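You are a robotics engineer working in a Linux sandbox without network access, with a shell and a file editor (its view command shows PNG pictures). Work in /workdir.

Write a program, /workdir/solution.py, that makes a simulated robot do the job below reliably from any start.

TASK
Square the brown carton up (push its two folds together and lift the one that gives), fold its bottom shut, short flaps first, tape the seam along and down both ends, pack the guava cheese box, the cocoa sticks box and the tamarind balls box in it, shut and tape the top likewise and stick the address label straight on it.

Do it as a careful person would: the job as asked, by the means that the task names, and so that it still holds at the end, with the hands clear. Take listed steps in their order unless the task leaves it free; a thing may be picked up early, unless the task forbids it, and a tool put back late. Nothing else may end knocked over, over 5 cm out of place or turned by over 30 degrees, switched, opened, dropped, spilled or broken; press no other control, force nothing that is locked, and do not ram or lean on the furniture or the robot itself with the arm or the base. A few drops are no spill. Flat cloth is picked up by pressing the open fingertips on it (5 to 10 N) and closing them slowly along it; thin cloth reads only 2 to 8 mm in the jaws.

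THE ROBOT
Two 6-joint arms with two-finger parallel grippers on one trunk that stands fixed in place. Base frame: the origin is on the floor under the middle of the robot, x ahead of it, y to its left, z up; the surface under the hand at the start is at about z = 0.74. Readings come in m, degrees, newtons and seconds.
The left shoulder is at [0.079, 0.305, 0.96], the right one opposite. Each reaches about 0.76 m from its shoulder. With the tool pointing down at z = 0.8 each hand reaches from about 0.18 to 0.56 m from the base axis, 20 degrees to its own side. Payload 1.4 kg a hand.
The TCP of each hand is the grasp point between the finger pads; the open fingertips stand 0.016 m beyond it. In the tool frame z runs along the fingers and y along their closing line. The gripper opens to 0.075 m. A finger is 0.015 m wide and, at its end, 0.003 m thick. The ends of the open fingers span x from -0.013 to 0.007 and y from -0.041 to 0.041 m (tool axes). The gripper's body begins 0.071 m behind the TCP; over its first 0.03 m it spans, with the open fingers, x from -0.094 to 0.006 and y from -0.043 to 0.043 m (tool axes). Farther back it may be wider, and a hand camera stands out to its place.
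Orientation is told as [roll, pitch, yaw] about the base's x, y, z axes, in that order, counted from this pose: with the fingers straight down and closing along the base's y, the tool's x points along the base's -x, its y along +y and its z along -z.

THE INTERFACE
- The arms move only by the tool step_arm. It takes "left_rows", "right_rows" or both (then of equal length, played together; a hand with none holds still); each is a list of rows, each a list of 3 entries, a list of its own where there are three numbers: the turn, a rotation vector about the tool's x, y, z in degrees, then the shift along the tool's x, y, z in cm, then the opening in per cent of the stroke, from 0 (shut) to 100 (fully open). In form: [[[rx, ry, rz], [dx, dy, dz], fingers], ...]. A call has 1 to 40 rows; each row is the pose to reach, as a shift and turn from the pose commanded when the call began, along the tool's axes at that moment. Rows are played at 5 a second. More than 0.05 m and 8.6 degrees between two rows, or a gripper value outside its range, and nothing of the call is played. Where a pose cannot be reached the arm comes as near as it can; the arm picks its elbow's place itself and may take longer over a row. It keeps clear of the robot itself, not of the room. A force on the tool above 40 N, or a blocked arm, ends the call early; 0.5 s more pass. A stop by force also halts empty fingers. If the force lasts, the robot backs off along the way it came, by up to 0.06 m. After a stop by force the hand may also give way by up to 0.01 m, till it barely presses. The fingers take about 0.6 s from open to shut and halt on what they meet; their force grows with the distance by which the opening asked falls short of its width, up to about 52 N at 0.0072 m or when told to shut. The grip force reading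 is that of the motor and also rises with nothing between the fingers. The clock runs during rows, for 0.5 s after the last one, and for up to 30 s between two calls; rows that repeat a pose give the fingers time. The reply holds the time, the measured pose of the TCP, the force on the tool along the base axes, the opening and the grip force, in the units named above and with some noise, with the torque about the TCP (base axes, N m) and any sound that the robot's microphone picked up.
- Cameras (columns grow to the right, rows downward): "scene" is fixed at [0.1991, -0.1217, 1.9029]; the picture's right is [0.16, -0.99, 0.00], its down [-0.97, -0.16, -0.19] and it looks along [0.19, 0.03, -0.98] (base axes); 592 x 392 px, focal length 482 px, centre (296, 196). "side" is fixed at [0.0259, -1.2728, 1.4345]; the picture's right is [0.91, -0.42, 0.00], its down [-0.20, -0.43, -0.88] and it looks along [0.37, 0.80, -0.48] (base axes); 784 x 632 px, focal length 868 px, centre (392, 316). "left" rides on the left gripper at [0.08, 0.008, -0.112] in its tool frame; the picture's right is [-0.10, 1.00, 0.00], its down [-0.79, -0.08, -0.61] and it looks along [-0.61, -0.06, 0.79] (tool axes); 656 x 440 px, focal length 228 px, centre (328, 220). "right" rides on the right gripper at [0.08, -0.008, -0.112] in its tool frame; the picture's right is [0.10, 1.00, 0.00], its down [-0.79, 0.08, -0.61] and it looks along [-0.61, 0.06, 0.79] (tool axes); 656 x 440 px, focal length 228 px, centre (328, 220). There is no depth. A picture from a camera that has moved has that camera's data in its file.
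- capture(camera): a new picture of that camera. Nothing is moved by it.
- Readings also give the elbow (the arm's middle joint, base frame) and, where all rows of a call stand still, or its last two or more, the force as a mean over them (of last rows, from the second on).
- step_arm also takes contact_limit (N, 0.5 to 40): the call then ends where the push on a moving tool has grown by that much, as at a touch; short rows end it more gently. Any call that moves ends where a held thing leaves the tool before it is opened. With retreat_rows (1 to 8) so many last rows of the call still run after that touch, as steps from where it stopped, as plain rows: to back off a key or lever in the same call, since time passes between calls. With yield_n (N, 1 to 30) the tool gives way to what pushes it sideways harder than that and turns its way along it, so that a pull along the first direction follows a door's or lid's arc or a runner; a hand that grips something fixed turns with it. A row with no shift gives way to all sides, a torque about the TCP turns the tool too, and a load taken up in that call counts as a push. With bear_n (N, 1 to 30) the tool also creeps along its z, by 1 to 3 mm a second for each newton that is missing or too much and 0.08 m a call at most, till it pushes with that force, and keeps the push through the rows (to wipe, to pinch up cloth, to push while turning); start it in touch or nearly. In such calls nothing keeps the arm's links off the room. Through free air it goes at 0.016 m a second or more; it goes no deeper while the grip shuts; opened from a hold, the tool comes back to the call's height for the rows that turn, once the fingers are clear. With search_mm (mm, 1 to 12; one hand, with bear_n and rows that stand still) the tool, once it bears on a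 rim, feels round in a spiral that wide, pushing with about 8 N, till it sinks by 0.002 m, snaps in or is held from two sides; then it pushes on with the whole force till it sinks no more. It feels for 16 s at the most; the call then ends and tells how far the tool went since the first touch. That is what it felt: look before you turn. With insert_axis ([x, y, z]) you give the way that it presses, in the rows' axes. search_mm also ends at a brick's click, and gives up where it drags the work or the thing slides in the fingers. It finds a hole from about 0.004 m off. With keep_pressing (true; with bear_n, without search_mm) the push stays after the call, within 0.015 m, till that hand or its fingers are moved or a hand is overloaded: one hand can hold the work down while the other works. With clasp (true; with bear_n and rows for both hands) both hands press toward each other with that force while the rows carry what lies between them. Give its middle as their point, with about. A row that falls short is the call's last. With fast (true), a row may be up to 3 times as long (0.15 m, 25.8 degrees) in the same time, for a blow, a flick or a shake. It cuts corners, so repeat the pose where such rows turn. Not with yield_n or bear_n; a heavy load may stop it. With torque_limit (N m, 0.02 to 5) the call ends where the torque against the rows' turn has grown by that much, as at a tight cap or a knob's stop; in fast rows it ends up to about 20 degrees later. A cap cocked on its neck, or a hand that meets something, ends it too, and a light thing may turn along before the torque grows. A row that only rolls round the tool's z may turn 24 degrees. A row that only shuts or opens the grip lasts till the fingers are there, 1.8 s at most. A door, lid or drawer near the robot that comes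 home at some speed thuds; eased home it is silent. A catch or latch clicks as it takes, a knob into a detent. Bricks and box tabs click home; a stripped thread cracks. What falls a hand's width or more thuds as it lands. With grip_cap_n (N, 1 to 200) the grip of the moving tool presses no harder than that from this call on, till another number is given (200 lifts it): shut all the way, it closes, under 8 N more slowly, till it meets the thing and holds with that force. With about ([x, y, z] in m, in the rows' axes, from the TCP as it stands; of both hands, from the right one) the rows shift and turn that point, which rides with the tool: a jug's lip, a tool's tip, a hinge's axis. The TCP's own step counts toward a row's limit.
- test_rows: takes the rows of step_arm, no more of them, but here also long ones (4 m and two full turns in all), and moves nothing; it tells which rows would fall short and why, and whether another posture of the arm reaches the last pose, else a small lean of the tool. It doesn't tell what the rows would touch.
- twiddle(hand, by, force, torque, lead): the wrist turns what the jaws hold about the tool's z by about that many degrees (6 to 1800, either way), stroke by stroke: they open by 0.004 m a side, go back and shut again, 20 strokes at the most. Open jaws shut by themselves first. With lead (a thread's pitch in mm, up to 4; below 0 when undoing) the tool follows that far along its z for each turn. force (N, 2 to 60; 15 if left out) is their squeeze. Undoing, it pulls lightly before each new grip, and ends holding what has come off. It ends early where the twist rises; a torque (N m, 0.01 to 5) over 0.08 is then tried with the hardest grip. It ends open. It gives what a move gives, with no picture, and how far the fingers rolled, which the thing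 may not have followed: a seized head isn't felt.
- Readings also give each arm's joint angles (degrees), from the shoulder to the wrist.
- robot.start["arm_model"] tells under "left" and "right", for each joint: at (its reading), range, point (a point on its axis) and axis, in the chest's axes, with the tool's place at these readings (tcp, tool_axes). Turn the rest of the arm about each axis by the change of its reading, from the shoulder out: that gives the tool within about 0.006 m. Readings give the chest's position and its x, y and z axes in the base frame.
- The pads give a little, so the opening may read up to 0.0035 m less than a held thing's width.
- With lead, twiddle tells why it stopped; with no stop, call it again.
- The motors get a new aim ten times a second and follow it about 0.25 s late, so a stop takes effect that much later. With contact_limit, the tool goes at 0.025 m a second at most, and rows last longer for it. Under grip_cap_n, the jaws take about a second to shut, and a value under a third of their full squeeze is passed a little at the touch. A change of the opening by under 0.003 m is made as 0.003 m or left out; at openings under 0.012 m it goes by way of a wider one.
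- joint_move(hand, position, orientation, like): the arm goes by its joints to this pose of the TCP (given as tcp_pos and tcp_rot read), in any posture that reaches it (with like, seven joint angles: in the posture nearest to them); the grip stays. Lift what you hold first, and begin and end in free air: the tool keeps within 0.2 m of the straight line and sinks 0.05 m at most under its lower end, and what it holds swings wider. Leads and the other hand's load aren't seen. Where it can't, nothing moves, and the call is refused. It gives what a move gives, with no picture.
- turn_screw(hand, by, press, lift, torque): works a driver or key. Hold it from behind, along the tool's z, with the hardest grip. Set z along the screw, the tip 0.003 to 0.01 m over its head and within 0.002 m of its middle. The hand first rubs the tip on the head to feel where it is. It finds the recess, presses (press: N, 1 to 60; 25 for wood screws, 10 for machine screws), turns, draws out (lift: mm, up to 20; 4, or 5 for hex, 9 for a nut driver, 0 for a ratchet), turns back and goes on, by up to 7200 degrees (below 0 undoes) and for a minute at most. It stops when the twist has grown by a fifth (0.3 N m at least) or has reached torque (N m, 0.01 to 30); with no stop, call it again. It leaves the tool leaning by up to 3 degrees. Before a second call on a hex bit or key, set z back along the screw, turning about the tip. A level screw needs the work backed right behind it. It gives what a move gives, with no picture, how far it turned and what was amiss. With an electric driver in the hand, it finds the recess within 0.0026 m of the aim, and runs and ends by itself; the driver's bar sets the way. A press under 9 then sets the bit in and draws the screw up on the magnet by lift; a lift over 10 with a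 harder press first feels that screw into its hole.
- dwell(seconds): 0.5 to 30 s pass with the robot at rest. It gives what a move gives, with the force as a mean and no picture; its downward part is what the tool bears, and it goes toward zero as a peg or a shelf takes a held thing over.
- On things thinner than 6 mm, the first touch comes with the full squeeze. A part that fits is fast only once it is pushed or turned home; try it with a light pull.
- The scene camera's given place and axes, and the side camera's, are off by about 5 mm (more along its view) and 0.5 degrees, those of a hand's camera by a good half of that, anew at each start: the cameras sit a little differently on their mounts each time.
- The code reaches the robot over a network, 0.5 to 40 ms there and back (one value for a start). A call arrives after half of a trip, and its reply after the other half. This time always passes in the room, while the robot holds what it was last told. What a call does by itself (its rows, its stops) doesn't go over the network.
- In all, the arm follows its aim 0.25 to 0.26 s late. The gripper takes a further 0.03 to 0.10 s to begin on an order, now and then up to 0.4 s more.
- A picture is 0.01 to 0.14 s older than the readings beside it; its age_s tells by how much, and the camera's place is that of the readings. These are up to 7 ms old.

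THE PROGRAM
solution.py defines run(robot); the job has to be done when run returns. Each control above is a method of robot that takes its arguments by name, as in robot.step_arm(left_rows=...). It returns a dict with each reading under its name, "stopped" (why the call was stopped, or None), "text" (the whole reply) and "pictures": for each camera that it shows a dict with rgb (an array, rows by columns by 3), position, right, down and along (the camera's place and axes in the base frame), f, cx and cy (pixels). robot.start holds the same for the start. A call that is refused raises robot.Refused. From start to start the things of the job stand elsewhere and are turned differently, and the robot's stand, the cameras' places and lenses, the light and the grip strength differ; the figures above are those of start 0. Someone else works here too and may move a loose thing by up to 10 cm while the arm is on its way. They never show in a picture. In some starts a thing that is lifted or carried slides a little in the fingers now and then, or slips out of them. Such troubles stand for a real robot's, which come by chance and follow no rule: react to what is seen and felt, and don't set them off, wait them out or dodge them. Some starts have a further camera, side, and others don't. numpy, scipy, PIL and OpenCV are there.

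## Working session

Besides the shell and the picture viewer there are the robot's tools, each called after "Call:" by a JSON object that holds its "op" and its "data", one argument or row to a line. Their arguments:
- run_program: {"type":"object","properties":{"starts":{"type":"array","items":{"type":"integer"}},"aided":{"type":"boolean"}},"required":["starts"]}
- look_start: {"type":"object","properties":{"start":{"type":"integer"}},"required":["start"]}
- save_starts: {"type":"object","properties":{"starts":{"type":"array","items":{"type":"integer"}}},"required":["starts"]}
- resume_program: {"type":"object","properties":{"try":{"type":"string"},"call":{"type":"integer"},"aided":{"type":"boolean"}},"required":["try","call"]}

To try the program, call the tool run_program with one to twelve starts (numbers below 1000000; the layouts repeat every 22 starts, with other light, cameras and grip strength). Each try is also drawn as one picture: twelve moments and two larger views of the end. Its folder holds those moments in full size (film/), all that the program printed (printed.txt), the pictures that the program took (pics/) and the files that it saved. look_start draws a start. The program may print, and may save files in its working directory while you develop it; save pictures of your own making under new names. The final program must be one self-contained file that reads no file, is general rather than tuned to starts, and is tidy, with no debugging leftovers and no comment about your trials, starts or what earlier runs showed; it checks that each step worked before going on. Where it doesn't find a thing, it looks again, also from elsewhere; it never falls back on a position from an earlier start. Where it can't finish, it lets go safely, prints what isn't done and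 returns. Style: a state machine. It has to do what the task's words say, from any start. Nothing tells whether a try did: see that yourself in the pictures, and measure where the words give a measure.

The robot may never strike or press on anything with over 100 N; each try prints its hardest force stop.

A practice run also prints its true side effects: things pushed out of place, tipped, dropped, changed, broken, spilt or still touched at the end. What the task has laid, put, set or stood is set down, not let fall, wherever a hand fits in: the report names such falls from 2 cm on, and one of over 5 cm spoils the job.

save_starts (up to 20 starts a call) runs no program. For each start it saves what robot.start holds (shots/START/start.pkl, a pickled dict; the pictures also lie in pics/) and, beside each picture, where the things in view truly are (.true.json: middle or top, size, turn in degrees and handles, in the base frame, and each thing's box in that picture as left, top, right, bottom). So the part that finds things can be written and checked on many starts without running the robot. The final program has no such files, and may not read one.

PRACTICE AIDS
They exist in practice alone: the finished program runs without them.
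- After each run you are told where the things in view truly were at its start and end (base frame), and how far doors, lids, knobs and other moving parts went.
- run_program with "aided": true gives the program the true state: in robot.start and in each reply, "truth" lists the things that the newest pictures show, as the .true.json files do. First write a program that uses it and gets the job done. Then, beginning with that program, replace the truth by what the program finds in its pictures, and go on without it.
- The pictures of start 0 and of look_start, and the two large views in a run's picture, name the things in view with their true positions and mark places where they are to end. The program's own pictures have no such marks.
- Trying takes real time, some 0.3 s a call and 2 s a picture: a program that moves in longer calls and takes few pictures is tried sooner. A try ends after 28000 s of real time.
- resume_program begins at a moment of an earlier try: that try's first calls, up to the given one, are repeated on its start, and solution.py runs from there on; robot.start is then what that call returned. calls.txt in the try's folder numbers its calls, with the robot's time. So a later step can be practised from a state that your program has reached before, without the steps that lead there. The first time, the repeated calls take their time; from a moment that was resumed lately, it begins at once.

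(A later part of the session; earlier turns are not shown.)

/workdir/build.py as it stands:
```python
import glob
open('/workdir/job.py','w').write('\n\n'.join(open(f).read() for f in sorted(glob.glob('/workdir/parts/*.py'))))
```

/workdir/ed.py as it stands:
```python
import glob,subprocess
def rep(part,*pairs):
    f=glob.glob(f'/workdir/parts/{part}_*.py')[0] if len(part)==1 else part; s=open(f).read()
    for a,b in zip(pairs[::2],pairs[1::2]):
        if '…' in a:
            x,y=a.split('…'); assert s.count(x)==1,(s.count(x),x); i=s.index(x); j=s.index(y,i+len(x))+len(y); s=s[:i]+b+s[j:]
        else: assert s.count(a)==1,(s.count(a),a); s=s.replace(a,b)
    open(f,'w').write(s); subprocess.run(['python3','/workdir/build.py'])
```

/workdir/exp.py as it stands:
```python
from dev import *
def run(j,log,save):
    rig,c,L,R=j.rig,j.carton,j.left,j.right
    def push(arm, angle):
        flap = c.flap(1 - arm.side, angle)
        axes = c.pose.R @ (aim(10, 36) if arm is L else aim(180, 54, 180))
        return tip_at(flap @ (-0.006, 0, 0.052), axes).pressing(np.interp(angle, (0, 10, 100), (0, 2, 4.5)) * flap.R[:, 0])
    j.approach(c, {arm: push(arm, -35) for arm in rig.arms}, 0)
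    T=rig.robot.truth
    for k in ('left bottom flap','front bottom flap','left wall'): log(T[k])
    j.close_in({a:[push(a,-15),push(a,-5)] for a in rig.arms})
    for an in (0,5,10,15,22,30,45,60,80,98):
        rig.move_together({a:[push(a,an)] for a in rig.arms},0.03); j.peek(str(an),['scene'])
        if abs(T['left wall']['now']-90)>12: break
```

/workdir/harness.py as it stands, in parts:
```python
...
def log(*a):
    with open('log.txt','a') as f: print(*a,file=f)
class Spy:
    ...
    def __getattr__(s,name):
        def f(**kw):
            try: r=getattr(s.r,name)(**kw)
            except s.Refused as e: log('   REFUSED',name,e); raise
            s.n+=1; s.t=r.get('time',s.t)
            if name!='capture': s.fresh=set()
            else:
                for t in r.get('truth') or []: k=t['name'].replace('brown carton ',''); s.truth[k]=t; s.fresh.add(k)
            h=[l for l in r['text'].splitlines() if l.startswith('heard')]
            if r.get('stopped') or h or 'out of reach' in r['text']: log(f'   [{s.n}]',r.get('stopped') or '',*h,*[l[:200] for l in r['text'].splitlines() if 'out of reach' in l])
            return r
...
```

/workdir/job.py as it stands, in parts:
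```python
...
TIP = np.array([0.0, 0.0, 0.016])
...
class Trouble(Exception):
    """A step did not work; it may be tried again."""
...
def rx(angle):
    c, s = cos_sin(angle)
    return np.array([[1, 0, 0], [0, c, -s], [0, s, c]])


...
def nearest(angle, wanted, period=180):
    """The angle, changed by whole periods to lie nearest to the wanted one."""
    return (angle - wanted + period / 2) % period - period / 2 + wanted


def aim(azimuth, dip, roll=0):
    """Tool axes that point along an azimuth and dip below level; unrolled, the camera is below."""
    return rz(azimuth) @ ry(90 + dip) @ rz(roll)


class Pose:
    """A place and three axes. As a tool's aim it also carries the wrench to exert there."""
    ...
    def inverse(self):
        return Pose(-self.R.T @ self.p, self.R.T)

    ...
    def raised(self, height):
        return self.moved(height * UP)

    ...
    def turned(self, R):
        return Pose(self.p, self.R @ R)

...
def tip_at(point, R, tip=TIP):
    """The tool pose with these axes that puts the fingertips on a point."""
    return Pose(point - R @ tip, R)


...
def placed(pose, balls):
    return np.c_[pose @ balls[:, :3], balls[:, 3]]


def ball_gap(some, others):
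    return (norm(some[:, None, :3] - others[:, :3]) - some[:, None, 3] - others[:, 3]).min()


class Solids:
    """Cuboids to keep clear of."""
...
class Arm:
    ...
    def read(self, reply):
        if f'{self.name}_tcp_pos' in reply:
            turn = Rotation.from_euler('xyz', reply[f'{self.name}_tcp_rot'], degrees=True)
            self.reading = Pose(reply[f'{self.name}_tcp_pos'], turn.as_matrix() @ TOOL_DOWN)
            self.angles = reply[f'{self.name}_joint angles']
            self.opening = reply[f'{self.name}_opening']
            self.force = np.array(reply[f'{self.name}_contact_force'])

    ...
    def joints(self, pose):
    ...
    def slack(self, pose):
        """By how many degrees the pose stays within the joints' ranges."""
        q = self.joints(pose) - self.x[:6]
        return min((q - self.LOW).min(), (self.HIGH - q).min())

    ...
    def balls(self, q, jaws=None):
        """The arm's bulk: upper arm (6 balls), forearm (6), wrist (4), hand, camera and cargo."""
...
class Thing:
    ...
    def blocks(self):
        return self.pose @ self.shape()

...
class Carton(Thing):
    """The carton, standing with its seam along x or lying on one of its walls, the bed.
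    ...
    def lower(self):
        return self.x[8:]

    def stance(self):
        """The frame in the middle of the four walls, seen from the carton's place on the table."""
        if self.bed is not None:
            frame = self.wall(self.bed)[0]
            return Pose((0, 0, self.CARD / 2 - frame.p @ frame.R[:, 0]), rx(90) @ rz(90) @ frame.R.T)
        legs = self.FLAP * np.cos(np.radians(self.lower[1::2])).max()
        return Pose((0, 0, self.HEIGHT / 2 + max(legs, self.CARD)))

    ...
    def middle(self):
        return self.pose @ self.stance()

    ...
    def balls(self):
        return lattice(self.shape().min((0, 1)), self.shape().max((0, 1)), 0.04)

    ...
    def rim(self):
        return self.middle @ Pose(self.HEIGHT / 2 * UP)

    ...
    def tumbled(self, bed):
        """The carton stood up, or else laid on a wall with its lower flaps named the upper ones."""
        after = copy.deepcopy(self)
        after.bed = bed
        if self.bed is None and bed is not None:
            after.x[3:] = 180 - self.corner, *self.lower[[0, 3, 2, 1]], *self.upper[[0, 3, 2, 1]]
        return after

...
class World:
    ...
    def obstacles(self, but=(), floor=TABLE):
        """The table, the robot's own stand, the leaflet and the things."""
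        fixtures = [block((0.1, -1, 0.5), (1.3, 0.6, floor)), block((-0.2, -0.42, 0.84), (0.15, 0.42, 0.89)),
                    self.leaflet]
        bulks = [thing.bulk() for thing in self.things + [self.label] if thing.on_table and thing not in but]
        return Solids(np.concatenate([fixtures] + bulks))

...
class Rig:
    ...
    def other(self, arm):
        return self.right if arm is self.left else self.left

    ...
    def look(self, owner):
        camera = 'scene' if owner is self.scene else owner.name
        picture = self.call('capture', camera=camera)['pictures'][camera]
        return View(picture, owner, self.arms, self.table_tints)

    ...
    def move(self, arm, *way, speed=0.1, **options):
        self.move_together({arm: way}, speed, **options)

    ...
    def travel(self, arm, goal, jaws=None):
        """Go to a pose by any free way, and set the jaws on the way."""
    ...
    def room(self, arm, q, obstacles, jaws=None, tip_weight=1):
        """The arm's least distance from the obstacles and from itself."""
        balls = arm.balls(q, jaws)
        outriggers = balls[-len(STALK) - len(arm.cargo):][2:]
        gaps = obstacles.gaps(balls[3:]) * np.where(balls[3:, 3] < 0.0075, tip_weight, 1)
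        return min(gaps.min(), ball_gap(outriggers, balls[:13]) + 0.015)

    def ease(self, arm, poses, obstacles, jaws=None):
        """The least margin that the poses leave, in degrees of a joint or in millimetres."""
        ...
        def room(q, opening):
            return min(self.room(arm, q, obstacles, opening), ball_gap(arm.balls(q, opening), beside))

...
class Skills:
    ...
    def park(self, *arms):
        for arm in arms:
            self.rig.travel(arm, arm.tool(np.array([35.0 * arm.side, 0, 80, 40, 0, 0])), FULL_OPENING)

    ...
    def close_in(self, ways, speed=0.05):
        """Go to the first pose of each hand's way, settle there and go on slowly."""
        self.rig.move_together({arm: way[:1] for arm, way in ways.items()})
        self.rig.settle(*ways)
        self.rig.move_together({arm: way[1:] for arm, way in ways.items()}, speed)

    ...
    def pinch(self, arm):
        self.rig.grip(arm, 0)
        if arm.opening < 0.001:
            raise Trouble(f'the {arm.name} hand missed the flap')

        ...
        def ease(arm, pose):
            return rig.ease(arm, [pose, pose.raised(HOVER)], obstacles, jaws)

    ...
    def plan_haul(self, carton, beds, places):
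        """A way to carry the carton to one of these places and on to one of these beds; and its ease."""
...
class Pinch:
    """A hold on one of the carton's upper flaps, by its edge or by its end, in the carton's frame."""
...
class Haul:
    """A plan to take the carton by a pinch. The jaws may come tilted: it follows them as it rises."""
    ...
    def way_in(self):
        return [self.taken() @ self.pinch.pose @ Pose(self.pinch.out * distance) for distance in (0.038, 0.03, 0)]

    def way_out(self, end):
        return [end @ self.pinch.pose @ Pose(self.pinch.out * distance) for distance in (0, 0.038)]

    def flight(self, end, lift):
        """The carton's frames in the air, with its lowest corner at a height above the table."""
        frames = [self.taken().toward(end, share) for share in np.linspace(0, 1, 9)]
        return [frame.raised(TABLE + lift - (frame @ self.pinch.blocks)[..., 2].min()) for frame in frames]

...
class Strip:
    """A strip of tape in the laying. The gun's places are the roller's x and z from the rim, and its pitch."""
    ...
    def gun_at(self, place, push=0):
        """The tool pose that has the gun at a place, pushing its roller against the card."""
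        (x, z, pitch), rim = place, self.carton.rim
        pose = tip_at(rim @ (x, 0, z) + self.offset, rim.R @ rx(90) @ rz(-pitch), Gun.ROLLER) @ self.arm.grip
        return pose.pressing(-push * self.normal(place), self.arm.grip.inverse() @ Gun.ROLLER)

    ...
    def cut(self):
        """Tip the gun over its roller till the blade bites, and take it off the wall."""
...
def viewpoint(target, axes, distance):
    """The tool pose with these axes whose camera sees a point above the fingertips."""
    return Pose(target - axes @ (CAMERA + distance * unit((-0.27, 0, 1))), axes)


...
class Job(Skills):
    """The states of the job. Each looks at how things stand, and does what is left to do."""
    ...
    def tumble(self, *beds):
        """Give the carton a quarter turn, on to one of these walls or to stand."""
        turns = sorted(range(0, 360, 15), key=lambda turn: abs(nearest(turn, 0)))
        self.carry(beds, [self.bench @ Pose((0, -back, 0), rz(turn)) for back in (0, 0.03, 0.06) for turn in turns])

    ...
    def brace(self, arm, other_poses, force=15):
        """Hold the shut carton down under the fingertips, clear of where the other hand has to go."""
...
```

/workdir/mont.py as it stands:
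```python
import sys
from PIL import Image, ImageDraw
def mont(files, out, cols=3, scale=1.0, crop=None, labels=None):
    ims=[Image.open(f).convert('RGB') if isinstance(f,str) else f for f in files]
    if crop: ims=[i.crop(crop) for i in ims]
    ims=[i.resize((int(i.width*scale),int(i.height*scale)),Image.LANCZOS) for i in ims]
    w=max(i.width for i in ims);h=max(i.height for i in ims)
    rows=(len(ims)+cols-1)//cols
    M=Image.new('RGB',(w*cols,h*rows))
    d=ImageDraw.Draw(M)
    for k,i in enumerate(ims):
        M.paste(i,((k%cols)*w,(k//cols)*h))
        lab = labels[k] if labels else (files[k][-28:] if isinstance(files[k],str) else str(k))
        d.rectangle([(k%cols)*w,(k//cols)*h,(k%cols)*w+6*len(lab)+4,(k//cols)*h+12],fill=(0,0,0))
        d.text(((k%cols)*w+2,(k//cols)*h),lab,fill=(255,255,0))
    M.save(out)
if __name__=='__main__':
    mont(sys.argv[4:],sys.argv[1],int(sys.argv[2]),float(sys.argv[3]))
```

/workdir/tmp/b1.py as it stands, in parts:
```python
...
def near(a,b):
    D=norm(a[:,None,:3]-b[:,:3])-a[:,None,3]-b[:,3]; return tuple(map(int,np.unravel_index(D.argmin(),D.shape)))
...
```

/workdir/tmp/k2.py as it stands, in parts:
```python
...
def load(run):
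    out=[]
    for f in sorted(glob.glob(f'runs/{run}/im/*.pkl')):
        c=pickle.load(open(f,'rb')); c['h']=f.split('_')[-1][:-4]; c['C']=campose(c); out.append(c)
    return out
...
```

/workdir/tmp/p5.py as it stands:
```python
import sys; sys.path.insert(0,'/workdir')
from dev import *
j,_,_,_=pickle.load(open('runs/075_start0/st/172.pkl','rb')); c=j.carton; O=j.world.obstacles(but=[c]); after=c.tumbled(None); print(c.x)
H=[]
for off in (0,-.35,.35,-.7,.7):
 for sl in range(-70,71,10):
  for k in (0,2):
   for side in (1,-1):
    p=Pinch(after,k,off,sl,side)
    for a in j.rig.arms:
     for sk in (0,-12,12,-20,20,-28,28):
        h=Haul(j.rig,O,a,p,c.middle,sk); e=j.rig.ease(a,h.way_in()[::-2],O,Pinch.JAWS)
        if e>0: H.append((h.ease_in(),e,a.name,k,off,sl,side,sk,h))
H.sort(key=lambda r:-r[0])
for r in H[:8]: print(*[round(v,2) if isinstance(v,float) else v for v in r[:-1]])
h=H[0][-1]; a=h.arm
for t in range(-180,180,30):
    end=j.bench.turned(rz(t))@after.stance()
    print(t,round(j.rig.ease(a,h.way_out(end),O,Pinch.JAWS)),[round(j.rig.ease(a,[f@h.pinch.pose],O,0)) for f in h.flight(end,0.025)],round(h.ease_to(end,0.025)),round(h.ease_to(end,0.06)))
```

```bash
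cd /workdir && ./G; ./M 087_0:p
```

```text
== runs/087_start0
[259] t=392 tape the bottom
 [263] tape 0.81 [0.486 -0.573] 31.6 | [0.486 -0.578 32 ]
 [269] peek tape:1806/1 mid [0.424 -0.143 0.862] yaw -92.0 wall 89.3 botLFRB 87 50 87 45 top nan 2 0 0 l err [1 -1 -0] F [2 -1 0] r err [-1 -1 -5] F [-4 4 -5]
 [274] brown 0.90 [0.421 -0.141] -92.5 | mid [0.424 -0.144 0.861] yaw -92.0 wall 89.3 botLFRB 87 50 87 45 top nan 2 0 nan
 [279] peek tape:1815/2 mid [0.422 -0.143 0.862] yaw -92.0 wall 89.8 botLFRB 90 90 90 90 top nan 2 nan 1 l err [2 -1 -5] F [0 0 22] r err [-1 -1 -3] F [2 -1 -4]
 [281] peek tape:1816/1 mid [0.422 -0.143 0.862] yaw -92.0 wall 89.8 botLFRB 90 90 90 90 top nan 2 nan 1 l err [2 -1 -5] F [0 -0 21] r err [0 2 -1] F [0 -1 -5]
 roll [0.105 2.372 0 ] [] [3.1 -2.8 -3.2]
 [284] heard: rip
 [286] heard: rip
 [289] heard: rip
 0 1 1 2 2 2 3 [0.112 2.531 0 ] [0.1 -2.8 -8.4]
 [292] heard: rip
 roll [0.112 2.531 -1.732] ['rip'] [-0.4 -1.2 4.4]
 [296] heard: rip
 [298] heard: rip
 [300] heard: rip
 [303] heard: rip
 [305] heard: rip
 1 1 1 2 2 3 3 4 4 4 5 5 6 [0.112 2.531 -1.403] [-2.1 -3.2 2.7]
 [308] peek tape:1820/2 mid [0.422 -0.143 0.862] yaw -92.0 wall 89.8 botLFRB 90 90 90 90 top nan 2 nan 1 l err [2 -2 -3] F [1 -0 -3] r err [1 -1 -0] F [-0 -1 -6]
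 roll [0.112 2.531 -1.25 ] [] [-0.4 -0.4 5.1]
 [314] heard: rip
 [317] heard: rip
 [319] heard: rip
 [321] heard: rip
 [323] heard: rip
 [325] heard: rip
 0 0 1 1 1 2 2 3 3 4 4 5 5 6 6 [0.112 2.531 -0.898] [0.9 0.7 2.1]
 [332] heard: rip
 roll [0.204 4.624 -0.898] ['rip'] [1.1 6.6 -3.7]
 [335] heard: rip
 [338] heard: rip
 1 1 2 2 2 3 3 [0.2 4.519 -0.898] [0.7 9.6 -4.3]
 [342] peek tape:1827/2 mid [0.426 -0.144 0.862] yaw -92.0 wall 89.8 botLFRB 90 90 90 90 top nan -1 nan 1 l err [1 0 -2] F [-2 3 -4] r err [0 -0 2] F [-2 -5 -2]
 cut [-0.121 -0.048 40 ] ['rip'] [4 8 -6]
 cut [-0.121 -0.048 44 ] ['rip'] [3.7 9.1 -5.8]
 cut [-0.121 -0.048 48 ] ['rip'] [4 8.4 -6.3]
 cut [-0.121 -0.048 52 ] ['rip'] [3.1 5.9 -6 ]
 TROUBLE: the tape was not cut ['tape:1829', 'cut:1401']
 [351] peek trouble mid [0.424 -0.169 0.862] yaw -92.0 wall 89.8 botLFRB 90 90 90 90 top nan -1 nan 1 l err [-1 1 -2] F [2 2 3] r err [-0 -1 3] F [-4 -7 -4]
[351] t=517 end
```

View /workdir/tmp/a.png

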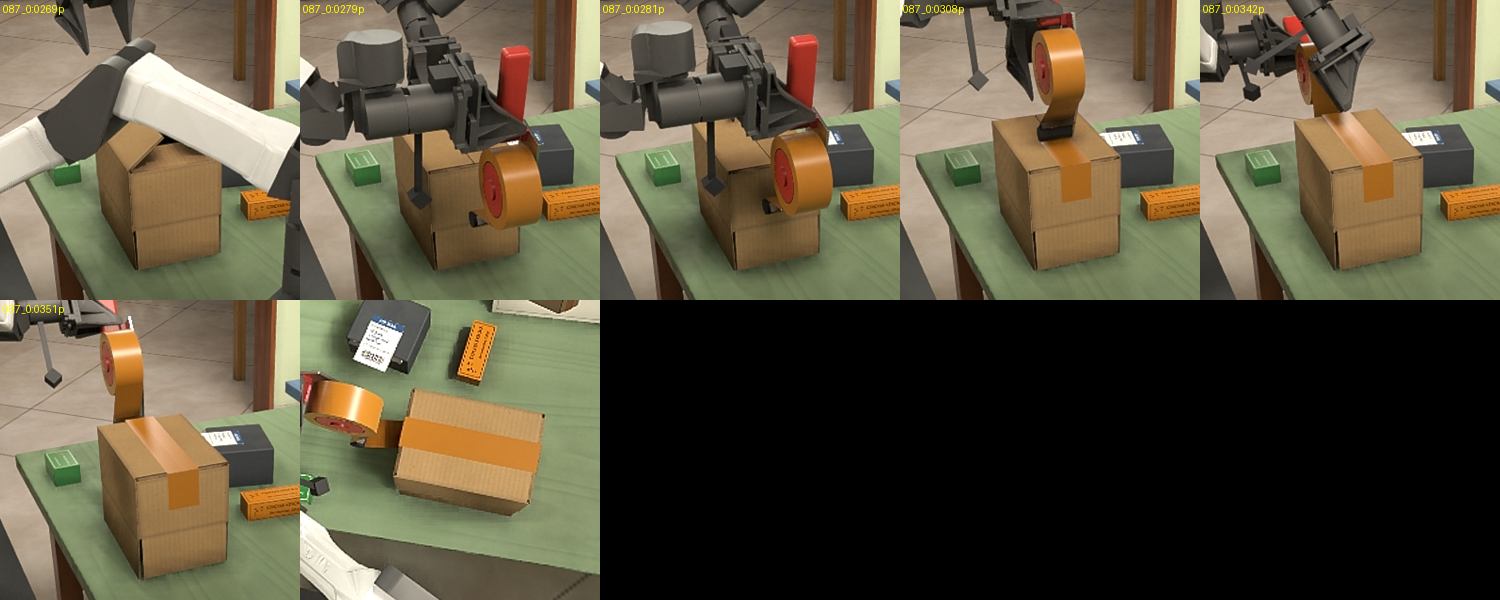

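```bash
cd /workdir && cat > tmp/b2.py <<'E'
exec(open('tmp/b1.py').read().split('for top')[0])
O=w.obstacles([c,*w.boxes])
for top in (0,1):
  c.lower[:]=90*top
  for X,Y,yaw in ((0.42,-0.11,-90),(0.42,-0.14,-94),(0.42,-0.14,-84),(0.39,-0.17,-94),(0.39,-0.17,-84)):
    c.put(Pose((X,Y,0),rz(yaw))); s=Strip(rig,c); C=Solids(c.blocks()); pl=((-s.END,-0.006,17),(-s.END,-0.045,20),(-s.END,-0.085,50))
    P=[s.gun_at(p) for p in pl]
    S=[R.balls(R.joints(p)) for p in P]; res=[]
    for x,y,az,el,roll in itertools.product((-0.07,-0.04,-0.01),(-0.03,0,0.03),range(-120,10,15),(48,56,62,68),(-60,-40,-20,0,20,45)):
        p=tip_at(c.rim@(x,y,0),aim(az,el,roll))
        if L.slack(p)<6: continue
        q=L.joints(p); B=L.balls(q,0.02)
        if rig.room(L,q,O,0.02)<0.005 or C.gap(B[-6:])<0.01: continue
        res.append(([round(ball_gap(B,t)*1000) for t in S],x,y,az,el,roll,near(B,S[0]),near(B,S[2])))
    res.sort(key=lambda r:-min(r[0]))
    print(top,X,Y,yaw,[round(rig.ease(R,[p],O)) for p in P],res[0],res[3],next(r for r in res if r[2]==0))
E
python3 tmp/b2.py
```

```text
0 0.42 -0.11 -90 [18, 18, 22] ([29, 38, 28], -0.01, -0.03, -45, 62, -40, (9, 8), (9, 15)) ([29, 42, 24], -0.01, -0.03, -60, 62, -40, (4, 15), (8, 15)) ([31, 37, 23], -0.01, 0, -60, 56, 0, (4, 15), (8, 15))
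0 0.42 -0.14 -94 [17, 17, 21] ([18, 27, 19], -0.04, -0.03, -105, 68, 45, (9, 8), (8, 15)) ([20, 28, 15], -0.01, -0.03, -60, 62, -60, (9, 8), (9, 15)) ([16, 24, 13], -0.01, 0, -45, 56, -40, (9, 8), (9, 15))
0 0.42 -0.14 -84 [23, 23, 28] ([17, 22, 14], -0.04, -0.03, -30, 56, -20, (10, 8), (10, 15)) ([14, 19, 11], -0.01, -0.03, -30, 56, -40, (9, 8), (9, 15)) ([8, 28, 7], -0.04, 0, -30, 56, 0, (4, 15), (36, 68))
0 0.39 -0.17 -94 [15, 16, 19] ([13, 20, 15], -0.04, -0.03, -105, 62, 45, (9, 8), (9, 15)) ([12, 18, 9], -0.01, -0.03, -75, 56, -40, (9, 8), (9, 15)) ([11, 16, 6], -0.04, 0, -90, 62, 45, (59, 68), (50, 68))
0 0.39 -0.17 -84 [20, 21, 25] ([18, 22, 11], -0.04, -0.03, -45, 56, -20, (4, 15), (36, 68)) ([11, 23, 8], -0.01, -0.03, -45, 56, -60, (4, 15), (27, 69)) ([13, 29, 6], -0.01, 0, -45, 48, -40, (4, 15), (9, 15))
1 0.42 -0.11 -90 [18, 18, 5] ([34, 41, 31], -0.01, 0, -30, 68, -40, (4, 9), (9, 8)) ([33, 40, 29], -0.01, -0.03, -75, 62, -20, (59, 59), (9, 8)) ([34, 41, 31], -0.01, 0, -30, 68, -40, (4, 9), (9, 8))
1 0.42 -0.14 -94 [17, 17, 5] ([25, 31, 23], -0.01, 0.03, -60, 56, -20, (8, 8), (24, 68)) ([26, 32, 20], -0.01, 0, -75, 56, -20, (8, 8), (24, 68)) ([21, 26, 23], -0.01, 0, -45, 68, -60, (8, 7), (40, 68))
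1 0.42 -0.14 -84 [23, 14, 5] ([22, 22, 23], -0.01, -0.03, -60, 56, -20, (9, 7), (59, 59)) ([21, 31, 25], -0.01, -0.03, -60, 62, -40, (3, 15), (24, 68)) ([21, 21, 23], -0.01, 0, -30, 56, -40, (9, 7), (40, 68))
1 0.39 -0.17 -94 [15, 16, 5] ([15, 17, 19], -0.01, 0.03, -45, 62, -60, (8, 8), (24, 68)) ([19, 21, 13], -0.01, 0.03, -60, 56, -40, (8, 8), (24, 68)) ([14, 17, 17], -0.01, 0, -60, 62, -60, (8, 7), (25, 68))
1 0.39 -0.17 -84 [12, -10, 5] ([20, 21, 21], -0.01, -0.03, -75, 56, -20, (3, 15), (59, 16)) ([19, 17, 18], -0.01, -0.03, -60, 56, -40, (9, 7), (24, 68)) ([16, 26, 18], -0.01, 0, -60, 56, -20, (3, 15), (24, 68))
```

```bash
cd /workdir && python3 - <<'E'
from ed import rep
rep('h','''        self.brace(left, map(strip…        strip.cut()
''','''        self.brace(left, map(strip.gun_at, (*strip.DOWN_WALL, strip.CUT)))
        strip.roll(strip.DOWN_WALL, 3)
        strip.cut()
        rig.move(left, left.goal.raised(0), left.goal.raised(0.03))
        self.park(left)
''',
'''for y in (0, -0.03) for x in (-0.04, -0.01) for roll in (-45, -30, 45)
                   for azimuth in (-45, -60, -30, -90) for dip in (56, 62, 50))''','''for y in (0, -0.03, 0.03) for x in (-0.01, -0.04) for roll in (-40, -20, -60, 45)
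                   for azimuth in range(-30, -106, -15) for dip in (56, 62, 50, 68))''',
'''beside) - 10),
                      'hold the carton down', 15)''','''beside)),
                      'hold the carton down', 22)''','BRACE_JAWS = 0.03','BRACE_JAWS = 0.02')
rep('g','-END, -0.048, 20)','-END, -0.046, 20)','[-END, -0.048, 52]','[-END, -0.08, 52]',
'''        for place in np.linspace(self.DOWN_WALL[1], self.CUT, 9)[5:]:…            raise Trouble('the tape was not cut')
''','''        for short in (12, 8, 4, 0):
            if 'snap' not in rig.heard:
                rig.move(arm, self.gun_at(self.CUT - (0, 0, short), self.PUSH), speed=0.06)
                log('   cut', short, rig.heard[-1:], arm.force)
        rig.move(arm, self.gun_at(self.CUT - (0.025, -0.02, 20)))
''')
E
python3 dry.py runs/086_start0/st/259.pkl 'tape the bottom' look; STEP="" CAMS="side" ./R 086_start0 259 'tape the bottom' look; sed -i "s/if r.get('stopped') or h or/if r.get('stopped') or h not in ([],['heard: rip']) or/" harness.py
```

```text
59
0.42,-0.13,-94
0.40,-0.10,-94
131s
  tape the bottom: cpu 2 sim 117
  put the tape gun down: cpu 1 sim 13
/workdir/runs/086_start0/st/259.pkl
```

```bash
cd /workdir && python3 - <<'E'
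from ed import rep
rep('h','''        self.close_in({arm: haul.way_in()[1:]})
        self.pinch(arm)
''','''        by_its_foot = carton.bed is None and after.bed is not None
        if by_its_foot:
            self.brace(rig.other(arm), haul.way_in())
        self.close_in({arm: haul.way_in()[1:]})
        self.pinch(arm)
        if by_its_foot:
            self.unbrace(rig.other(arm))
''','''        rig.move(left, left.goal.raised(0), left.goal.raised(0.03))
        self.park(left)
''','''        self.unbrace(left)
''','''    def put_gun_down''','''    def unbrace(self, arm):
        self.rig.move(arm, arm.goal.raised(0), arm.goal.raised(0.03))
        self.park(arm)

    def put_gun_down''',
'''tip_at(carton.rim @ (x, y, 0.002), aim(azimuth, dip, roll))''','''tip_at(carton.rim @ (arm.side * x, y, 0.002), aim(arm.side * azimuth, dip, arm.side * roll))''',
'''    # -------------------------------------------------------------------------- the flaps''','''    def lay_on_end(self):
        if self.carton.bed is None:
            self.tumble(Carton.LEFT, Carton.RIGHT)

    # -------------------------------------------------------------------------- the flaps''',
"""          ('look', Job""","""          ('lay the carton on its end', Job.lay_on_end),
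          ('stand it on its bottom', Job.stand_up),
          ('look', Job""")
E
python3 dry.py runs/086_start0/st/259.pkl 'tape the bottom' look
```

```text
59
0.42,-0.13,-94
0.40,-0.10,-94
171s
<r ti0 dip45 e2,2 t-180 b0 l2>
  tape the bottom: cpu 2 sim 117
  put the tape gun down: cpu 1 sim 13
  lay the carton on its end: cpu 3 sim 40
  TROUBLE stand it on its bottom: there is no way to carry the carton [('stand_up', 1726), ('tumble', 1691)]
```

```bash
cd /workdir && ./R 086_start0 259 'tape the bottom' 'lay the carton on its end'
```

```text
/workdir/runs/086_start0/st/259.pkl
```

Call:
{"op": "resume_program", "data": {
  "try": "086_start0",
  "call": 259,
  "aided": true
}}

```text
start 0: the program ran to its end; ended at 531 s after 92 calls; force stops 0; side effects: none; picture: runs/088_start0/film.png
truly, at the start (base frame, m): brown carton middle [0.417, -0.239, 0.742], turned -63.0 degrees; guava cheese box middle [0.467, -0.025, 0.756], turned -93.0 degrees; brown carton inside top [0.377, -0.259, 0.813], turned -63.0 degrees; cocoa sticks box middle [0.634, -0.162, 0.758], turned -8.0 degrees; tamarind balls box middle [0.324, -0.055, 0.759], turned 12.0 degrees; address label middle [0.603, 0.012, 0.815], turned -104.0 degrees; brown carton left bottom flap middle [0.327, -0.245, 0.748], turned to 0.0 degrees (shut 90.0, open 0.0); brown carton front bottom flap middle [0.34, -0.278, 0.742], turned to 0.0 degrees (shut 90.0, open 0.0); brown carton left wall middle [0.401, -0.207, 0.748], turned to 2.0 degrees (shut 90.0, open 0.0); brown carton back bottom flap middle [0.405, -0.403, 0.751], turned to 0.0 degrees (shut 90.0, open 0.0); brown carton right bottom flap middle [0.424, -0.432, 0.744], turned to -0.0 degrees (shut 90.0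, open 0.0); brown carton back wall middle [0.481, -0.363, 0.751], turned to 178.0 degrees (shut 90.0, open 0.0); brown carton left top flap middle [0.474, -0.17, 0.748], turned to 0.0 degrees (shut 90.0, open 0.0); brown carton front top flap middle [0.493, -0.199, 0.742], turned to 0.0 degrees (shut 90.0, open 0.0); brown carton back top flap middle [0.558, -0.323, 0.751], turned to 0.0 degrees (shut 90.0, open 0.0); brown carton right top flap middle [0.571, -0.356, 0.744], turned to -0.0 degrees (shut 90.0, open 0.0)
truly, at the end (base frame, m): brown carton middle [0.353, -0.145, 0.861], turned -93.0 degrees; guava cheese box middle [0.513, 0.13, 0.756], turned -90.0 degrees; brown carton inside top [0.424, -0.148, 0.906], turned -93.0 degrees; cocoa sticks box middle [0.634, -0.162, 0.758], turned -8.0 degrees; tamarind balls box middle [0.333, 0.127, 0.759], turned -91.0 degrees; address label middle [0.603, 0.012, 0.815], turned -104.0 degrees; red tape gun middle [0.485, -0.576, 0.769], turned 31.0 degrees; brown carton right wall middle [0.42, -0.255, 0.861], turned to 89.8 degrees (shut 90.0, open 0.0); brown carton right top flap middle [0.419, -0.255, 0.779], turned to 0.0 degrees (shut 90.0, open 0.0); brown carton right bottom flap middle [0.421, -0.22, 0.908], turned to 90.0 degrees (shut 90.0, open 0.0); leaflet middle [0.832, -0.385, 0.873], turned -87.0 degrees
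truly, parts that move: brown carton left bottom flap turns from 90 (shut) to 0 (open) degrees: 0 at the start, 0 to 90 on the way, 90 at the end; brown carton front bottom flap turns from 90 (shut) to 0 (open) degrees: 0 at the start, 0 to 90.3 on the way, 90.3 at the end; brown carton left wall turns from 90 (shut) to 0 (open) degrees: 2 at the start, 2 to 89.8 on the way, 89.8 at the end; brown carton back bottom flap turns from 90 (shut) to 0 (open) degrees: 0 at the start, 0 to 90.3 on the way, 90.3 at the end; brown carton right bottom flap turns from 90 (shut) to 0 (open) degrees: -0 at the start, -0 to 90 on the way, 90 at the end; brown carton back wall turns from 90 (shut) to 0 (open) degrees: 178 at the start, 90.2 to 178 on the way, 90.2 at the end; brown carton left top flap turns from 90 (shut) to 0 (open) degrees: 0 at the start, 0 to 0 on the way, 0 at the end; brown carton front top flap turns from 90 (shut) to 0 (open) degrees: 0 at the start, -0.1 to 1.9 on the way, -0 at the end
```

```bash
cd /workdir && ./G; ls tmp/*.py; cat tmp/p6.py | head -40
```

```text
== runs/088_start0
[259] t=392 tape the bottom
 [263] tape 0.80 [0.485 -0.574] 31.7 | [0.486 -0.578 32 ]
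 [273] brown 0.87 [0.421 -0.141] -92.4 | mid [0.424 -0.144 0.861] yaw -92.0 wall 89.3 botLFRB 87 50 87 45 top nan 2 0 nan
 roll [0.056 1.334 0 ] [] [-4 -2 -3.4]
 0 1 1 2 2 2 3 [0.08 1.915 0 ] [1.1 -3.9 -8.2]
 roll [0.08 1.915 -1.435] ['rip'] [-1.8 0 4.8]
 1 1 1 2 2 3 3 4 4 4 5 5 6 [0.08 1.915 -1.45 ] [-3.4 -4.1 0.5]
 roll [0.08 1.915 -1.109] [] [3 0.5 5.5]
 0 0 1 1 1 2 2 3 3 4 4 5 5 6 6 [0.08 1.915 -0.77 ] [-2.6 -8.9 3.2]
 roll [0.161 3.849 -0.77 ] ['rip'] [4.6 15.2 -7 ]
 1 1 2 2 2 3 [0.157 3.751 -0.77 ] [0.6 5 -1.2]
 cut 12 ['rip'] [3.8 11.7 -6.7]
 cut 8 ['rip'] [2.9 10.6 -6.4]
 cut 4 ['rip'] [2 14.1 -3.9]
 cut 0 ['rip'] [2.8 14.4 -2.7]
[343] t=517 put the tape gun down
 [344] heard: snap
 [351] tape 0.82 [0.485 -0.572] 32.8 | [0.485 -0.576 31 ]
[351] t=531 end
tmp/b1.py
tmp/b2.py
tmp/c1.py
tmp/c2.py
tmp/col.py
tmp/d1.py
tmp/d2.py
tmp/e.py
tmp/exp_long.py
tmp/f1.py
tmp/f2.py
tmp/f3.py
tmp/f4.py
tmp/f5.py
tmp/g1.py
tmp/g2.py
tmp/k1.py
tmp/k2.py
tmp/k3.py
tmp/k4.py
tmp/lay.py
tmp/ov.py
tmp/p1.py
tmp/p2.py
tmp/p3.py
tmp/p4.py
tmp/p5.py
tmp/p6.py
tmp/p7.py
tmp/ren.py
tmp/s1.py
tmp/s2.py
tmp/v1.py
tmp/v2.py
tmp/v3.py
tmp/v4.py
tmp/v5.py
tmp/v6.py
tmp/v7.py
tmp/v8.py
exec(open('tmp/p5.py').read().split('H=[]')[0])
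a=j.right
for off in (0.35,0,-.35,-.7):
 for sl in (-70,-60,-50):
    p=Pinch(after,0,off,sl,-1)
    print(off,sl,round(1e3*p.room(p.pose)),[(sk,round(1e3*p.room(h.start.inverse()@h.way_in()[-1])),*[(round(a.slack(P)),round(1e3*j.rig.room(a,a.joints(P),O,0.045))) for P in h.way_in()[::-2]]) for sk in (-20,-28) for h in [Haul(j.rig,O,a,p,c.middle,sk)]])
P=h.way_in()[-1]; print(P.p,P.R,a.joints(P),c.middle.p,c.middle.R)
```

```bash
cd /workdir && cat > exp.py <<'E'
from dev import *
def run(j,log,save):
    rig=j.rig; c=j.carton
    j.park(j.right)
    rig.travel(j.left, viewpoint(c.rim@(-0.11,0,-0.03), aim(-80,30),0.22)); rig.look(j.left)
    j.park(j.left)
    rig.travel(j.right, viewpoint(np.array([0.83,-0.385,0.88]), aim(-5,-5),0.36)); rig.look(j.right)
E
EXP=1 ./R 088_start0 351
```

```text
/workdir/runs/088_start0/st/351.pkl
```

Call:
{"op": "resume_program", "data": {
  "try": "088_start0",
  "call": 351,
  "aided": true
}}

```text
start 0: the program ran to its end; ended at 550 s after 6 calls; force stops 0; side effects: none; picture: runs/089_start0/film.png
truly, at the start (base frame, m): brown carton middle [0.417, -0.239, 0.742], turned -63.0 degrees; guava cheese box middle [0.467, -0.025, 0.756], turned -93.0 degrees; brown carton inside top [0.377, -0.259, 0.813], turned -63.0 degrees; cocoa sticks box middle [0.634, -0.162, 0.758], turned -8.0 degrees; tamarind balls box middle [0.324, -0.055, 0.759], turned 12.0 degrees; address label middle [0.603, 0.012, 0.815], turned -104.0 degrees; brown carton left bottom flap middle [0.327, -0.245, 0.748], turned to 0.0 degrees (shut 90.0, open 0.0); brown carton front bottom flap middle [0.34, -0.278, 0.742], turned to 0.0 degrees (shut 90.0, open 0.0); brown carton left wall middle [0.401, -0.207, 0.748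], turned to 2.0 degrees (shut 90.0, open 0.0); brown carton back bottom flap middle [0.405, -0.403, 0.751], turned to 0.0 degrees (shut 90.0, open 0.0); brown carton right bottom flap middle [0.424, -0.432, 0.744], turned to -0.0 degrees (shut 90.0, open 0.0); brown carton back wall middle [0.481, -0.363, 0.751], turned to 178.0 degrees (shut 90.0, open 0.0); brown carton left top flap middle [0.474, -0.17, 0.748], turned to 0.0 degrees (shut 90.0, open 0.0); brown carton front top flap middle [0.493, -0.199, 0.742], turned to 0.0 degrees (shut 90.0, open 0.0); brown carton back top flap middle [0.558, -0.323, 0.751], turned to 0.0 degrees (shut 90.0, open 0.0); brown carton right top flap middle [0.571, -0.356, 0.744], turned to -0.0 degrees (shut 90.0, open 0.0)
truly, at the end (base frame, m): brown carton middle [0.353, -0.145, 0.861], turned -93.0 degrees; guava cheese box middle [0.513, 0.13, 0.756], turned -90.0 degrees; brown carton inside top [0.424, -0.148, 0.906], turned -93.0 degrees; cocoa sticks box middle [0.634, -0.162, 0.758], turned -8.0 degrees; tamarind balls box middle [0.333, 0.127, 0.759], turned -91.0 degrees; address label middle [0.603, 0.012, 0.815], turned -104.0 degrees; brown carton right wall middle [0.42, -0.255, 0.861], turned to 89.8 degrees (shut 90.0, open 0.0); leaflet middle [0.832, -0.385, 0.873], turned -87.0 degrees; red tape gun middle [0.485, -0.576, 0.769], turned 31.0 degrees; brown carton right top flap middle [0.419, -0.255, 0.779], turned to 0.0 degrees (shut 90.0, open 0.0); brown carton right bottom flap middle [0.421, -0.22, 0.908], turned to 90.0 degrees (shut 90.0, open 0.0); brown carton back wall middle [0.496, -0.152, 0.861], turned to 90.2 degrees (shut 90.0, open 0.0); brown carton back top flap middle [0.495,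 -0.152, 0.775], turned to 1.9 degrees (shut 90.0, open 0.0); brown carton back bottom flap middle [0.461, -0.151, 0.912], turned to 90.3 degrees (shut 90.0, open 0.0); brown carton front bottom flap middle [0.388, -0.147, 0.912], turned to 90.3 degrees (shut 90.0, open 0.0); brown carton front top flap middle [0.353, -0.145, 0.775], turned to -0.0 degrees (shut 90.0, open 0.0)
truly, parts that move: brown carton left bottom flap turns from 90 (shut) to 0 (open) degrees: 0 at the start, 0 to 90 on the way, 90 at the end; brown carton front bottom flap turns from 90 (shut) to 0 (open) degrees: 0 at the start, 0 to 90.3 on the way, 90.3 at the end; brown carton left wall turns from 90 (shut) to 0 (open) degrees: 2 at the start, 2 to 89.8 on the way, 89.8 at the end; brown carton back bottom flap turns from 90 (shut) to 0 (open) degrees: 0 at the start, 0 to 90.3 on the way, 90.3 at the end; brown carton right bottom flap turns from 90 (shut) to 0 (open) degrees: -0 at the start, -0 to 90 on the way, 90 at the end; brown carton back wall turns from 90 (shut) to 0 (open) degrees: 178 at the start, 90.2 to 178 on the way, 90.2 at the end; brown carton left top flap turns from 90 (shut) to 0 (open) degrees: 0 at the start, 0 to 0.1 on the way, 0.1 at the end; brown carton front top flap turns from 90 (shut) to 0 (open) degrees: 0 at the start, -0.1 to 1.9 on the way, -0 at the end
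```

```bash
cd /workdir && ./G; python3 mont.py tmp/a.png 2 1.2 $(ls runs/089_start0/pics/*.png | tail -2)
```

```text
== runs/089_start0
 [357] right hand out of reach, approached as far as the arm can: row 14 (row 14: joint 4 at its end (1 is at the shoulder); short by 0.011 m and 1.0 degrees)
 - k) for k, place in zip(legs, places)],
 ~~~~~~~~~^^^^^^^^^^^^^^^^^^^^^^^^^^^^^^^^^^^^^^^^^^^^^^^^^^^^^^^^^^^^^^^^^^^^^^^^^^^^^^^^^^^^^^^^^
 np.linspace(arm.jaws, arm.jaws if jaws is None else jaws, len(ticks))))
 ^^^^^^^^^^^^^^^^^^^^^^^^^^^^^^^^^^^^^^^^^^^^^^^^^^^^^^^^^^^^^^^^^^^^^^^
 for arm, way in ways.items()}, **options)
 ^^^^^^^^^^^^^^^^^^^^^^^^^^^^^^^^^^^^^^^^^
 File "/workdir/job.py", line 947, in play
 raise Trouble(f'a move was stopped: {stop}')
job.Trouble: a move was stopped: out of reach
```

View /workdir/tmp/a.png

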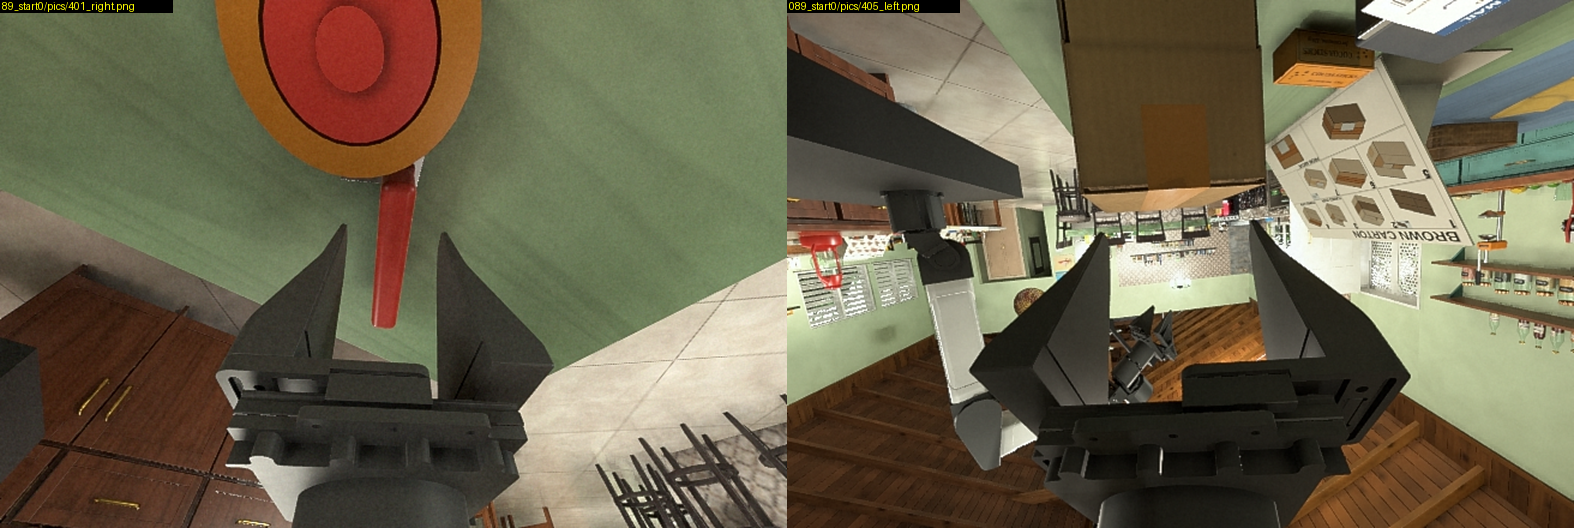

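```bash
cd /workdir && python3 - <<'E'
from ed import rep
rep('h','''map(strip.gun_at, (*strip.DOWN_WALL, strip.CUT)))''','''map(strip.gun_at, strip.DOWN_WALL))''','''        strip.cut()
        self.unbrace(left)
''','''        rig.move(right, strip.gun_at(strip.DOWN_WALL[1] - (0.015, 0, 0)))
        self.unbrace(left)
        strip.cut()
''')
rep('g','''    CUT = np.array([-END, -0.08, 52])
''','','''        """Tip the gun over its…(0.025, -0.02, 20)))
''','''        """Tip the gun toward its blade and draw it off the wall till the tape snaps."""
        self.rig.move(self.arm, self.gun_at((-self.END - 0.03, -0.04, 52)), self.gun_at((-self.END - 0.1, 0.06, 70)))
        if 'snap' not in self.rig.heard:
            raise Trouble('the tape was not cut')
''')
E
cat > tmp/t1.py <<'E'
import sys; sys.path.insert(0,'/workdir')
from dev import *
j,_,_,_=pickle.load(open('runs/088_start0/st/351.pkl','rb')); rig=j.rig; w=j.world; L,R=rig.arms; c=j.carton
O=w.obstacles([c]); print(c.x)
after=c.tumbled(0); start=c.middle.turned(rx(180))
for arm in rig.arms:
 for k in (1,3):
  for end in (1,-1):
   for side in (1,-1):
    row=[]
    for slant in range(110,151,5):
        p=Pinch(after,k,end,-end*slant,side); h=Haul(rig,O,arm,p,start,0); W=h.way_in()
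        row.append(f"{min(arm.slack(P) for P in W):.0f}/{1e3*min(rig.room(arm,arm.joints(P),O,0.045) for P in W):.0f}/{1e3*p.room(p.pose):.0f}")
    if max(float(r.split('/')[0]) for r in row)>0: print(arm.name,k,end,side,(W[-1]@TIP).round(2),'cam up' if W[-1].R[2,0]>0 else 'cam dn',*row)
E
python3 tmp/t1.py
```

```text
[  0.421  -0.141 -92.402  89.547  90.     90.     90.     90.      0.16    2.095  -0.275   0.652]
left 1 1 1 [ 0.5  -0.06  0.77] cam dn 23/-28/2 27/-28/-3 32/-32/-13 37/-18/-14 41/-3/-15 42/4/-15 36/3/-19 29/3/-19 20/3/-30
left 3 -1 -1 [ 0.35 -0.05  0.77] cam dn 29/-28/3 33/-15/-3 38/-16/-12 42/-16/-13 47/-9/-14 52/5/-13 56/19/-16 61/27/-19 65/27/-29
right 1 -1 1 [ 0.49 -0.23  0.77] cam up 2/-38/31 11/-29/28 18/-20/24 23/-10/20 27/-1/10 31/9/0 33/19/-4 35/27/-3 35/27/-4
right 1 -1 -1 [ 0.49 -0.23  0.77] cam dn -8/-28/3 -1/-14/-3 6/0/-12 11/14/-13 15/27/-14 18/27/-15 22/27/-19 24/27/-19 27/27/-30
right 3 1 1 [ 0.35 -0.22  0.77] cam dn -21/-28/2 -12/-14/-3 -4/0/-13 3/14/-14 9/26/-15 14/26/-14 19/26/-16 23/27/-19 27/27/-29
right 3 1 -1 [ 0.35 -0.22  0.77] cam up 24/-40/30 27/-30/27 31/-21/23 35/-11/19 39/-2/10 43/8/1 45/18/-3 41/27/-3 38/27/-3
```

```bash
cd /workdir && cat > tmp/t2.py <<'E'
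exec(open('tmp/t1.py').read().split('after=')[0])
def parts(h,end,lift):
    a=h.arm; F=h.flight(end,lift); P=[f@h.pinch.pose for f in F]; Q=np.array([a.joints(p) for p in P]); cc=h.pinch.carton
    return [round(v) for v in (rig.ease(a,h.way_out(end),O,0.045),min(a.slack(p) for p in P),min(1e3*rig.room(a,q,O,0) for q in Q),45-abs(np.diff(Q,axis=0)).max(),min(1e3*O.gap(placed(f@cc.stance().inverse(),cc.balls)) for f in F))]
if __name__=='__main__':
  start=c.middle.turned(rx(180))
  for k,end,side in ((1,-1,1),(3,1,-1)):
    for bed in (0,1,2,3):
      after=c.tumbled(bed); h=Haul(rig,O,R,Pinch(after,k,end,-end*132,side),start,0)
      print(k,bed,round(h.ease),*[f'{t}:{p}' for t in range(-150,181,30) for p in [parts(h,j.bench@Pose((0,0,0),rz(t))@after.stance(),0.025)] if min(p)>-8])
E
python3 tmp/t2.py
```

```text
[  0.421  -0.141 -92.402  89.547  90.     90.     90.     90.      0.16    2.095  -0.275   0.652]
1 0 3 150:[19, 5, 28, 33, 20] 180:[42, 3, 28, 28, 21]
1 1 3
1 2 3
1 3 3 -150:[1, 6, 20, 12, 3] 180:[-2, 5, 28, 21, 22]
3 0 2 -150:[53, 29, 28, 32, 19] -120:[41, 18, 28, 28, 20] 120:[12, 17, 28, 33, 22] 150:[42, 31, 28, 34, 20] 180:[54, 32, 28, 33, 21]
3 1 2 -30:[-4, -6, 28, 35, 24]
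3 2 2
3 3 2
```

```bash
cd /workdir && cat > tmp/t3.py <<'E'
__name__='x'; exec(open('tmp/t2.py').read())
start=c.middle.turned(rx(180)); after=c.tumbled(0)
H=[Haul(rig,O,R,Pinch(after,k,end,-end*132,side),start,0) for k,end,side in ((1,-1,1),(3,1,-1))]
turns=sorted(range(0,360,30),key=lambda t:abs(nearest(t,0)))
for dx,dy in ((0,0),(0.05,-0.03),(0,-0.06)):
  for t in (105,120,135,210,225,240,255,270):
    pl=j.bench@Pose((dx,dy,0),rz(t)); t0=time.time()
    plan,e=j.plan_haul(after.at(pl),[None],[j.bench.turned(rz(t)) for t in turns])
    s=''
    if plan: p,l,h=plan; d=(h.start@h.pinch.pose).R[:,2]; s=f"{h.arm.name} dip{-np.degrees(np.arcsin(d[2])):.0f} e{h.ease:.0f},{e:.0f} t{nearest(p.yaw-j.bench.yaw,0,360):.0f} l{l}"
    print(dx,dy,t,parts(H[1],pl@after.stance(),0.025),s,f'{time.time()-t0:.0f}s')
E
python3 tmp/t3.py
```

```text
[  0.421  -0.141 -92.402  89.547  90.     90.     90.     90.      0.16    2.095  -0.275   0.652]
0 0 105 [-4, 1, 28, 32, 22] right dip55 e8,8 t0 l0.025 0s
0 0 120 [12, 17, 28, 33, 22]  0s
0 0 135 [29, 28, 28, 33, 21]  0s
0 0 210 [53, 29, 28, 32, 19]  0s
0 0 225 [49, 26, 28, 30, 20]  0s
0 0 240 [41, 18, 28, 28, 20] left dip55 e7,7 t-120 l0.025 0s
0 0 255 [32, -11, 28, 14, 20] left dip66 e15,15 t-180 l0.025 0s
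0 0 270 [19, -11, 28, -1, 20] left dip33 e12,11 t150 l0.025 0s
0.05 -0.03 105 [2, 7, 28, 32, 22] right dip55 e6,6 t0 l0.025 0s
0.05 -0.03 120 [19, 24, 28, 33, 22]  0s
0.05 -0.03 135 [34, 29, 28, 33, 21]  0s
0.05 -0.03 210 [55, 29, 28, 31, 20]  0s
0.05 -0.03 225 [50, 25, 28, 29, 20]  0s
0.05 -0.03 240 [43, 20, 28, 26, 20] left dip66 e5,5 t-180 l0.025 0s
0.05 -0.03 255 [34, 9, 28, 24, 20] left dip55 e8,8 t-180 l0.025 0s
0.05 -0.03 270 [22, -11, 28, 9, 20] left dip33 e12,11 t150 l0.025 0s
0 -0.06 105 [-2, -2, 28, 31, 22] right dip55 e12,12 t0 l0.025 0s
0 -0.06 120 [8, 13, 28, 32, 22] right dip55 e6,6 t0 l0.025 0s
0 -0.06 135 [25, 28, 28, 32, 21]  0s
0 -0.06 210 [56, 33, 28, 32, 20]  0s
0 -0.06 225 [53, 30, 28, 30, 20]  0s
0 -0.06 240 [48, 26, 28, 28, 20] left dip66 e12,12 t-180 l0.025 0s
0 -0.06 255 [40, 18, 28, 26, 20] left dip55 e14,5 t-180 l0.025 0s
0 -0.06 270 [30, 4, 28, 23, 20] left dip33 e12,11 t150 l0.025 0s
```

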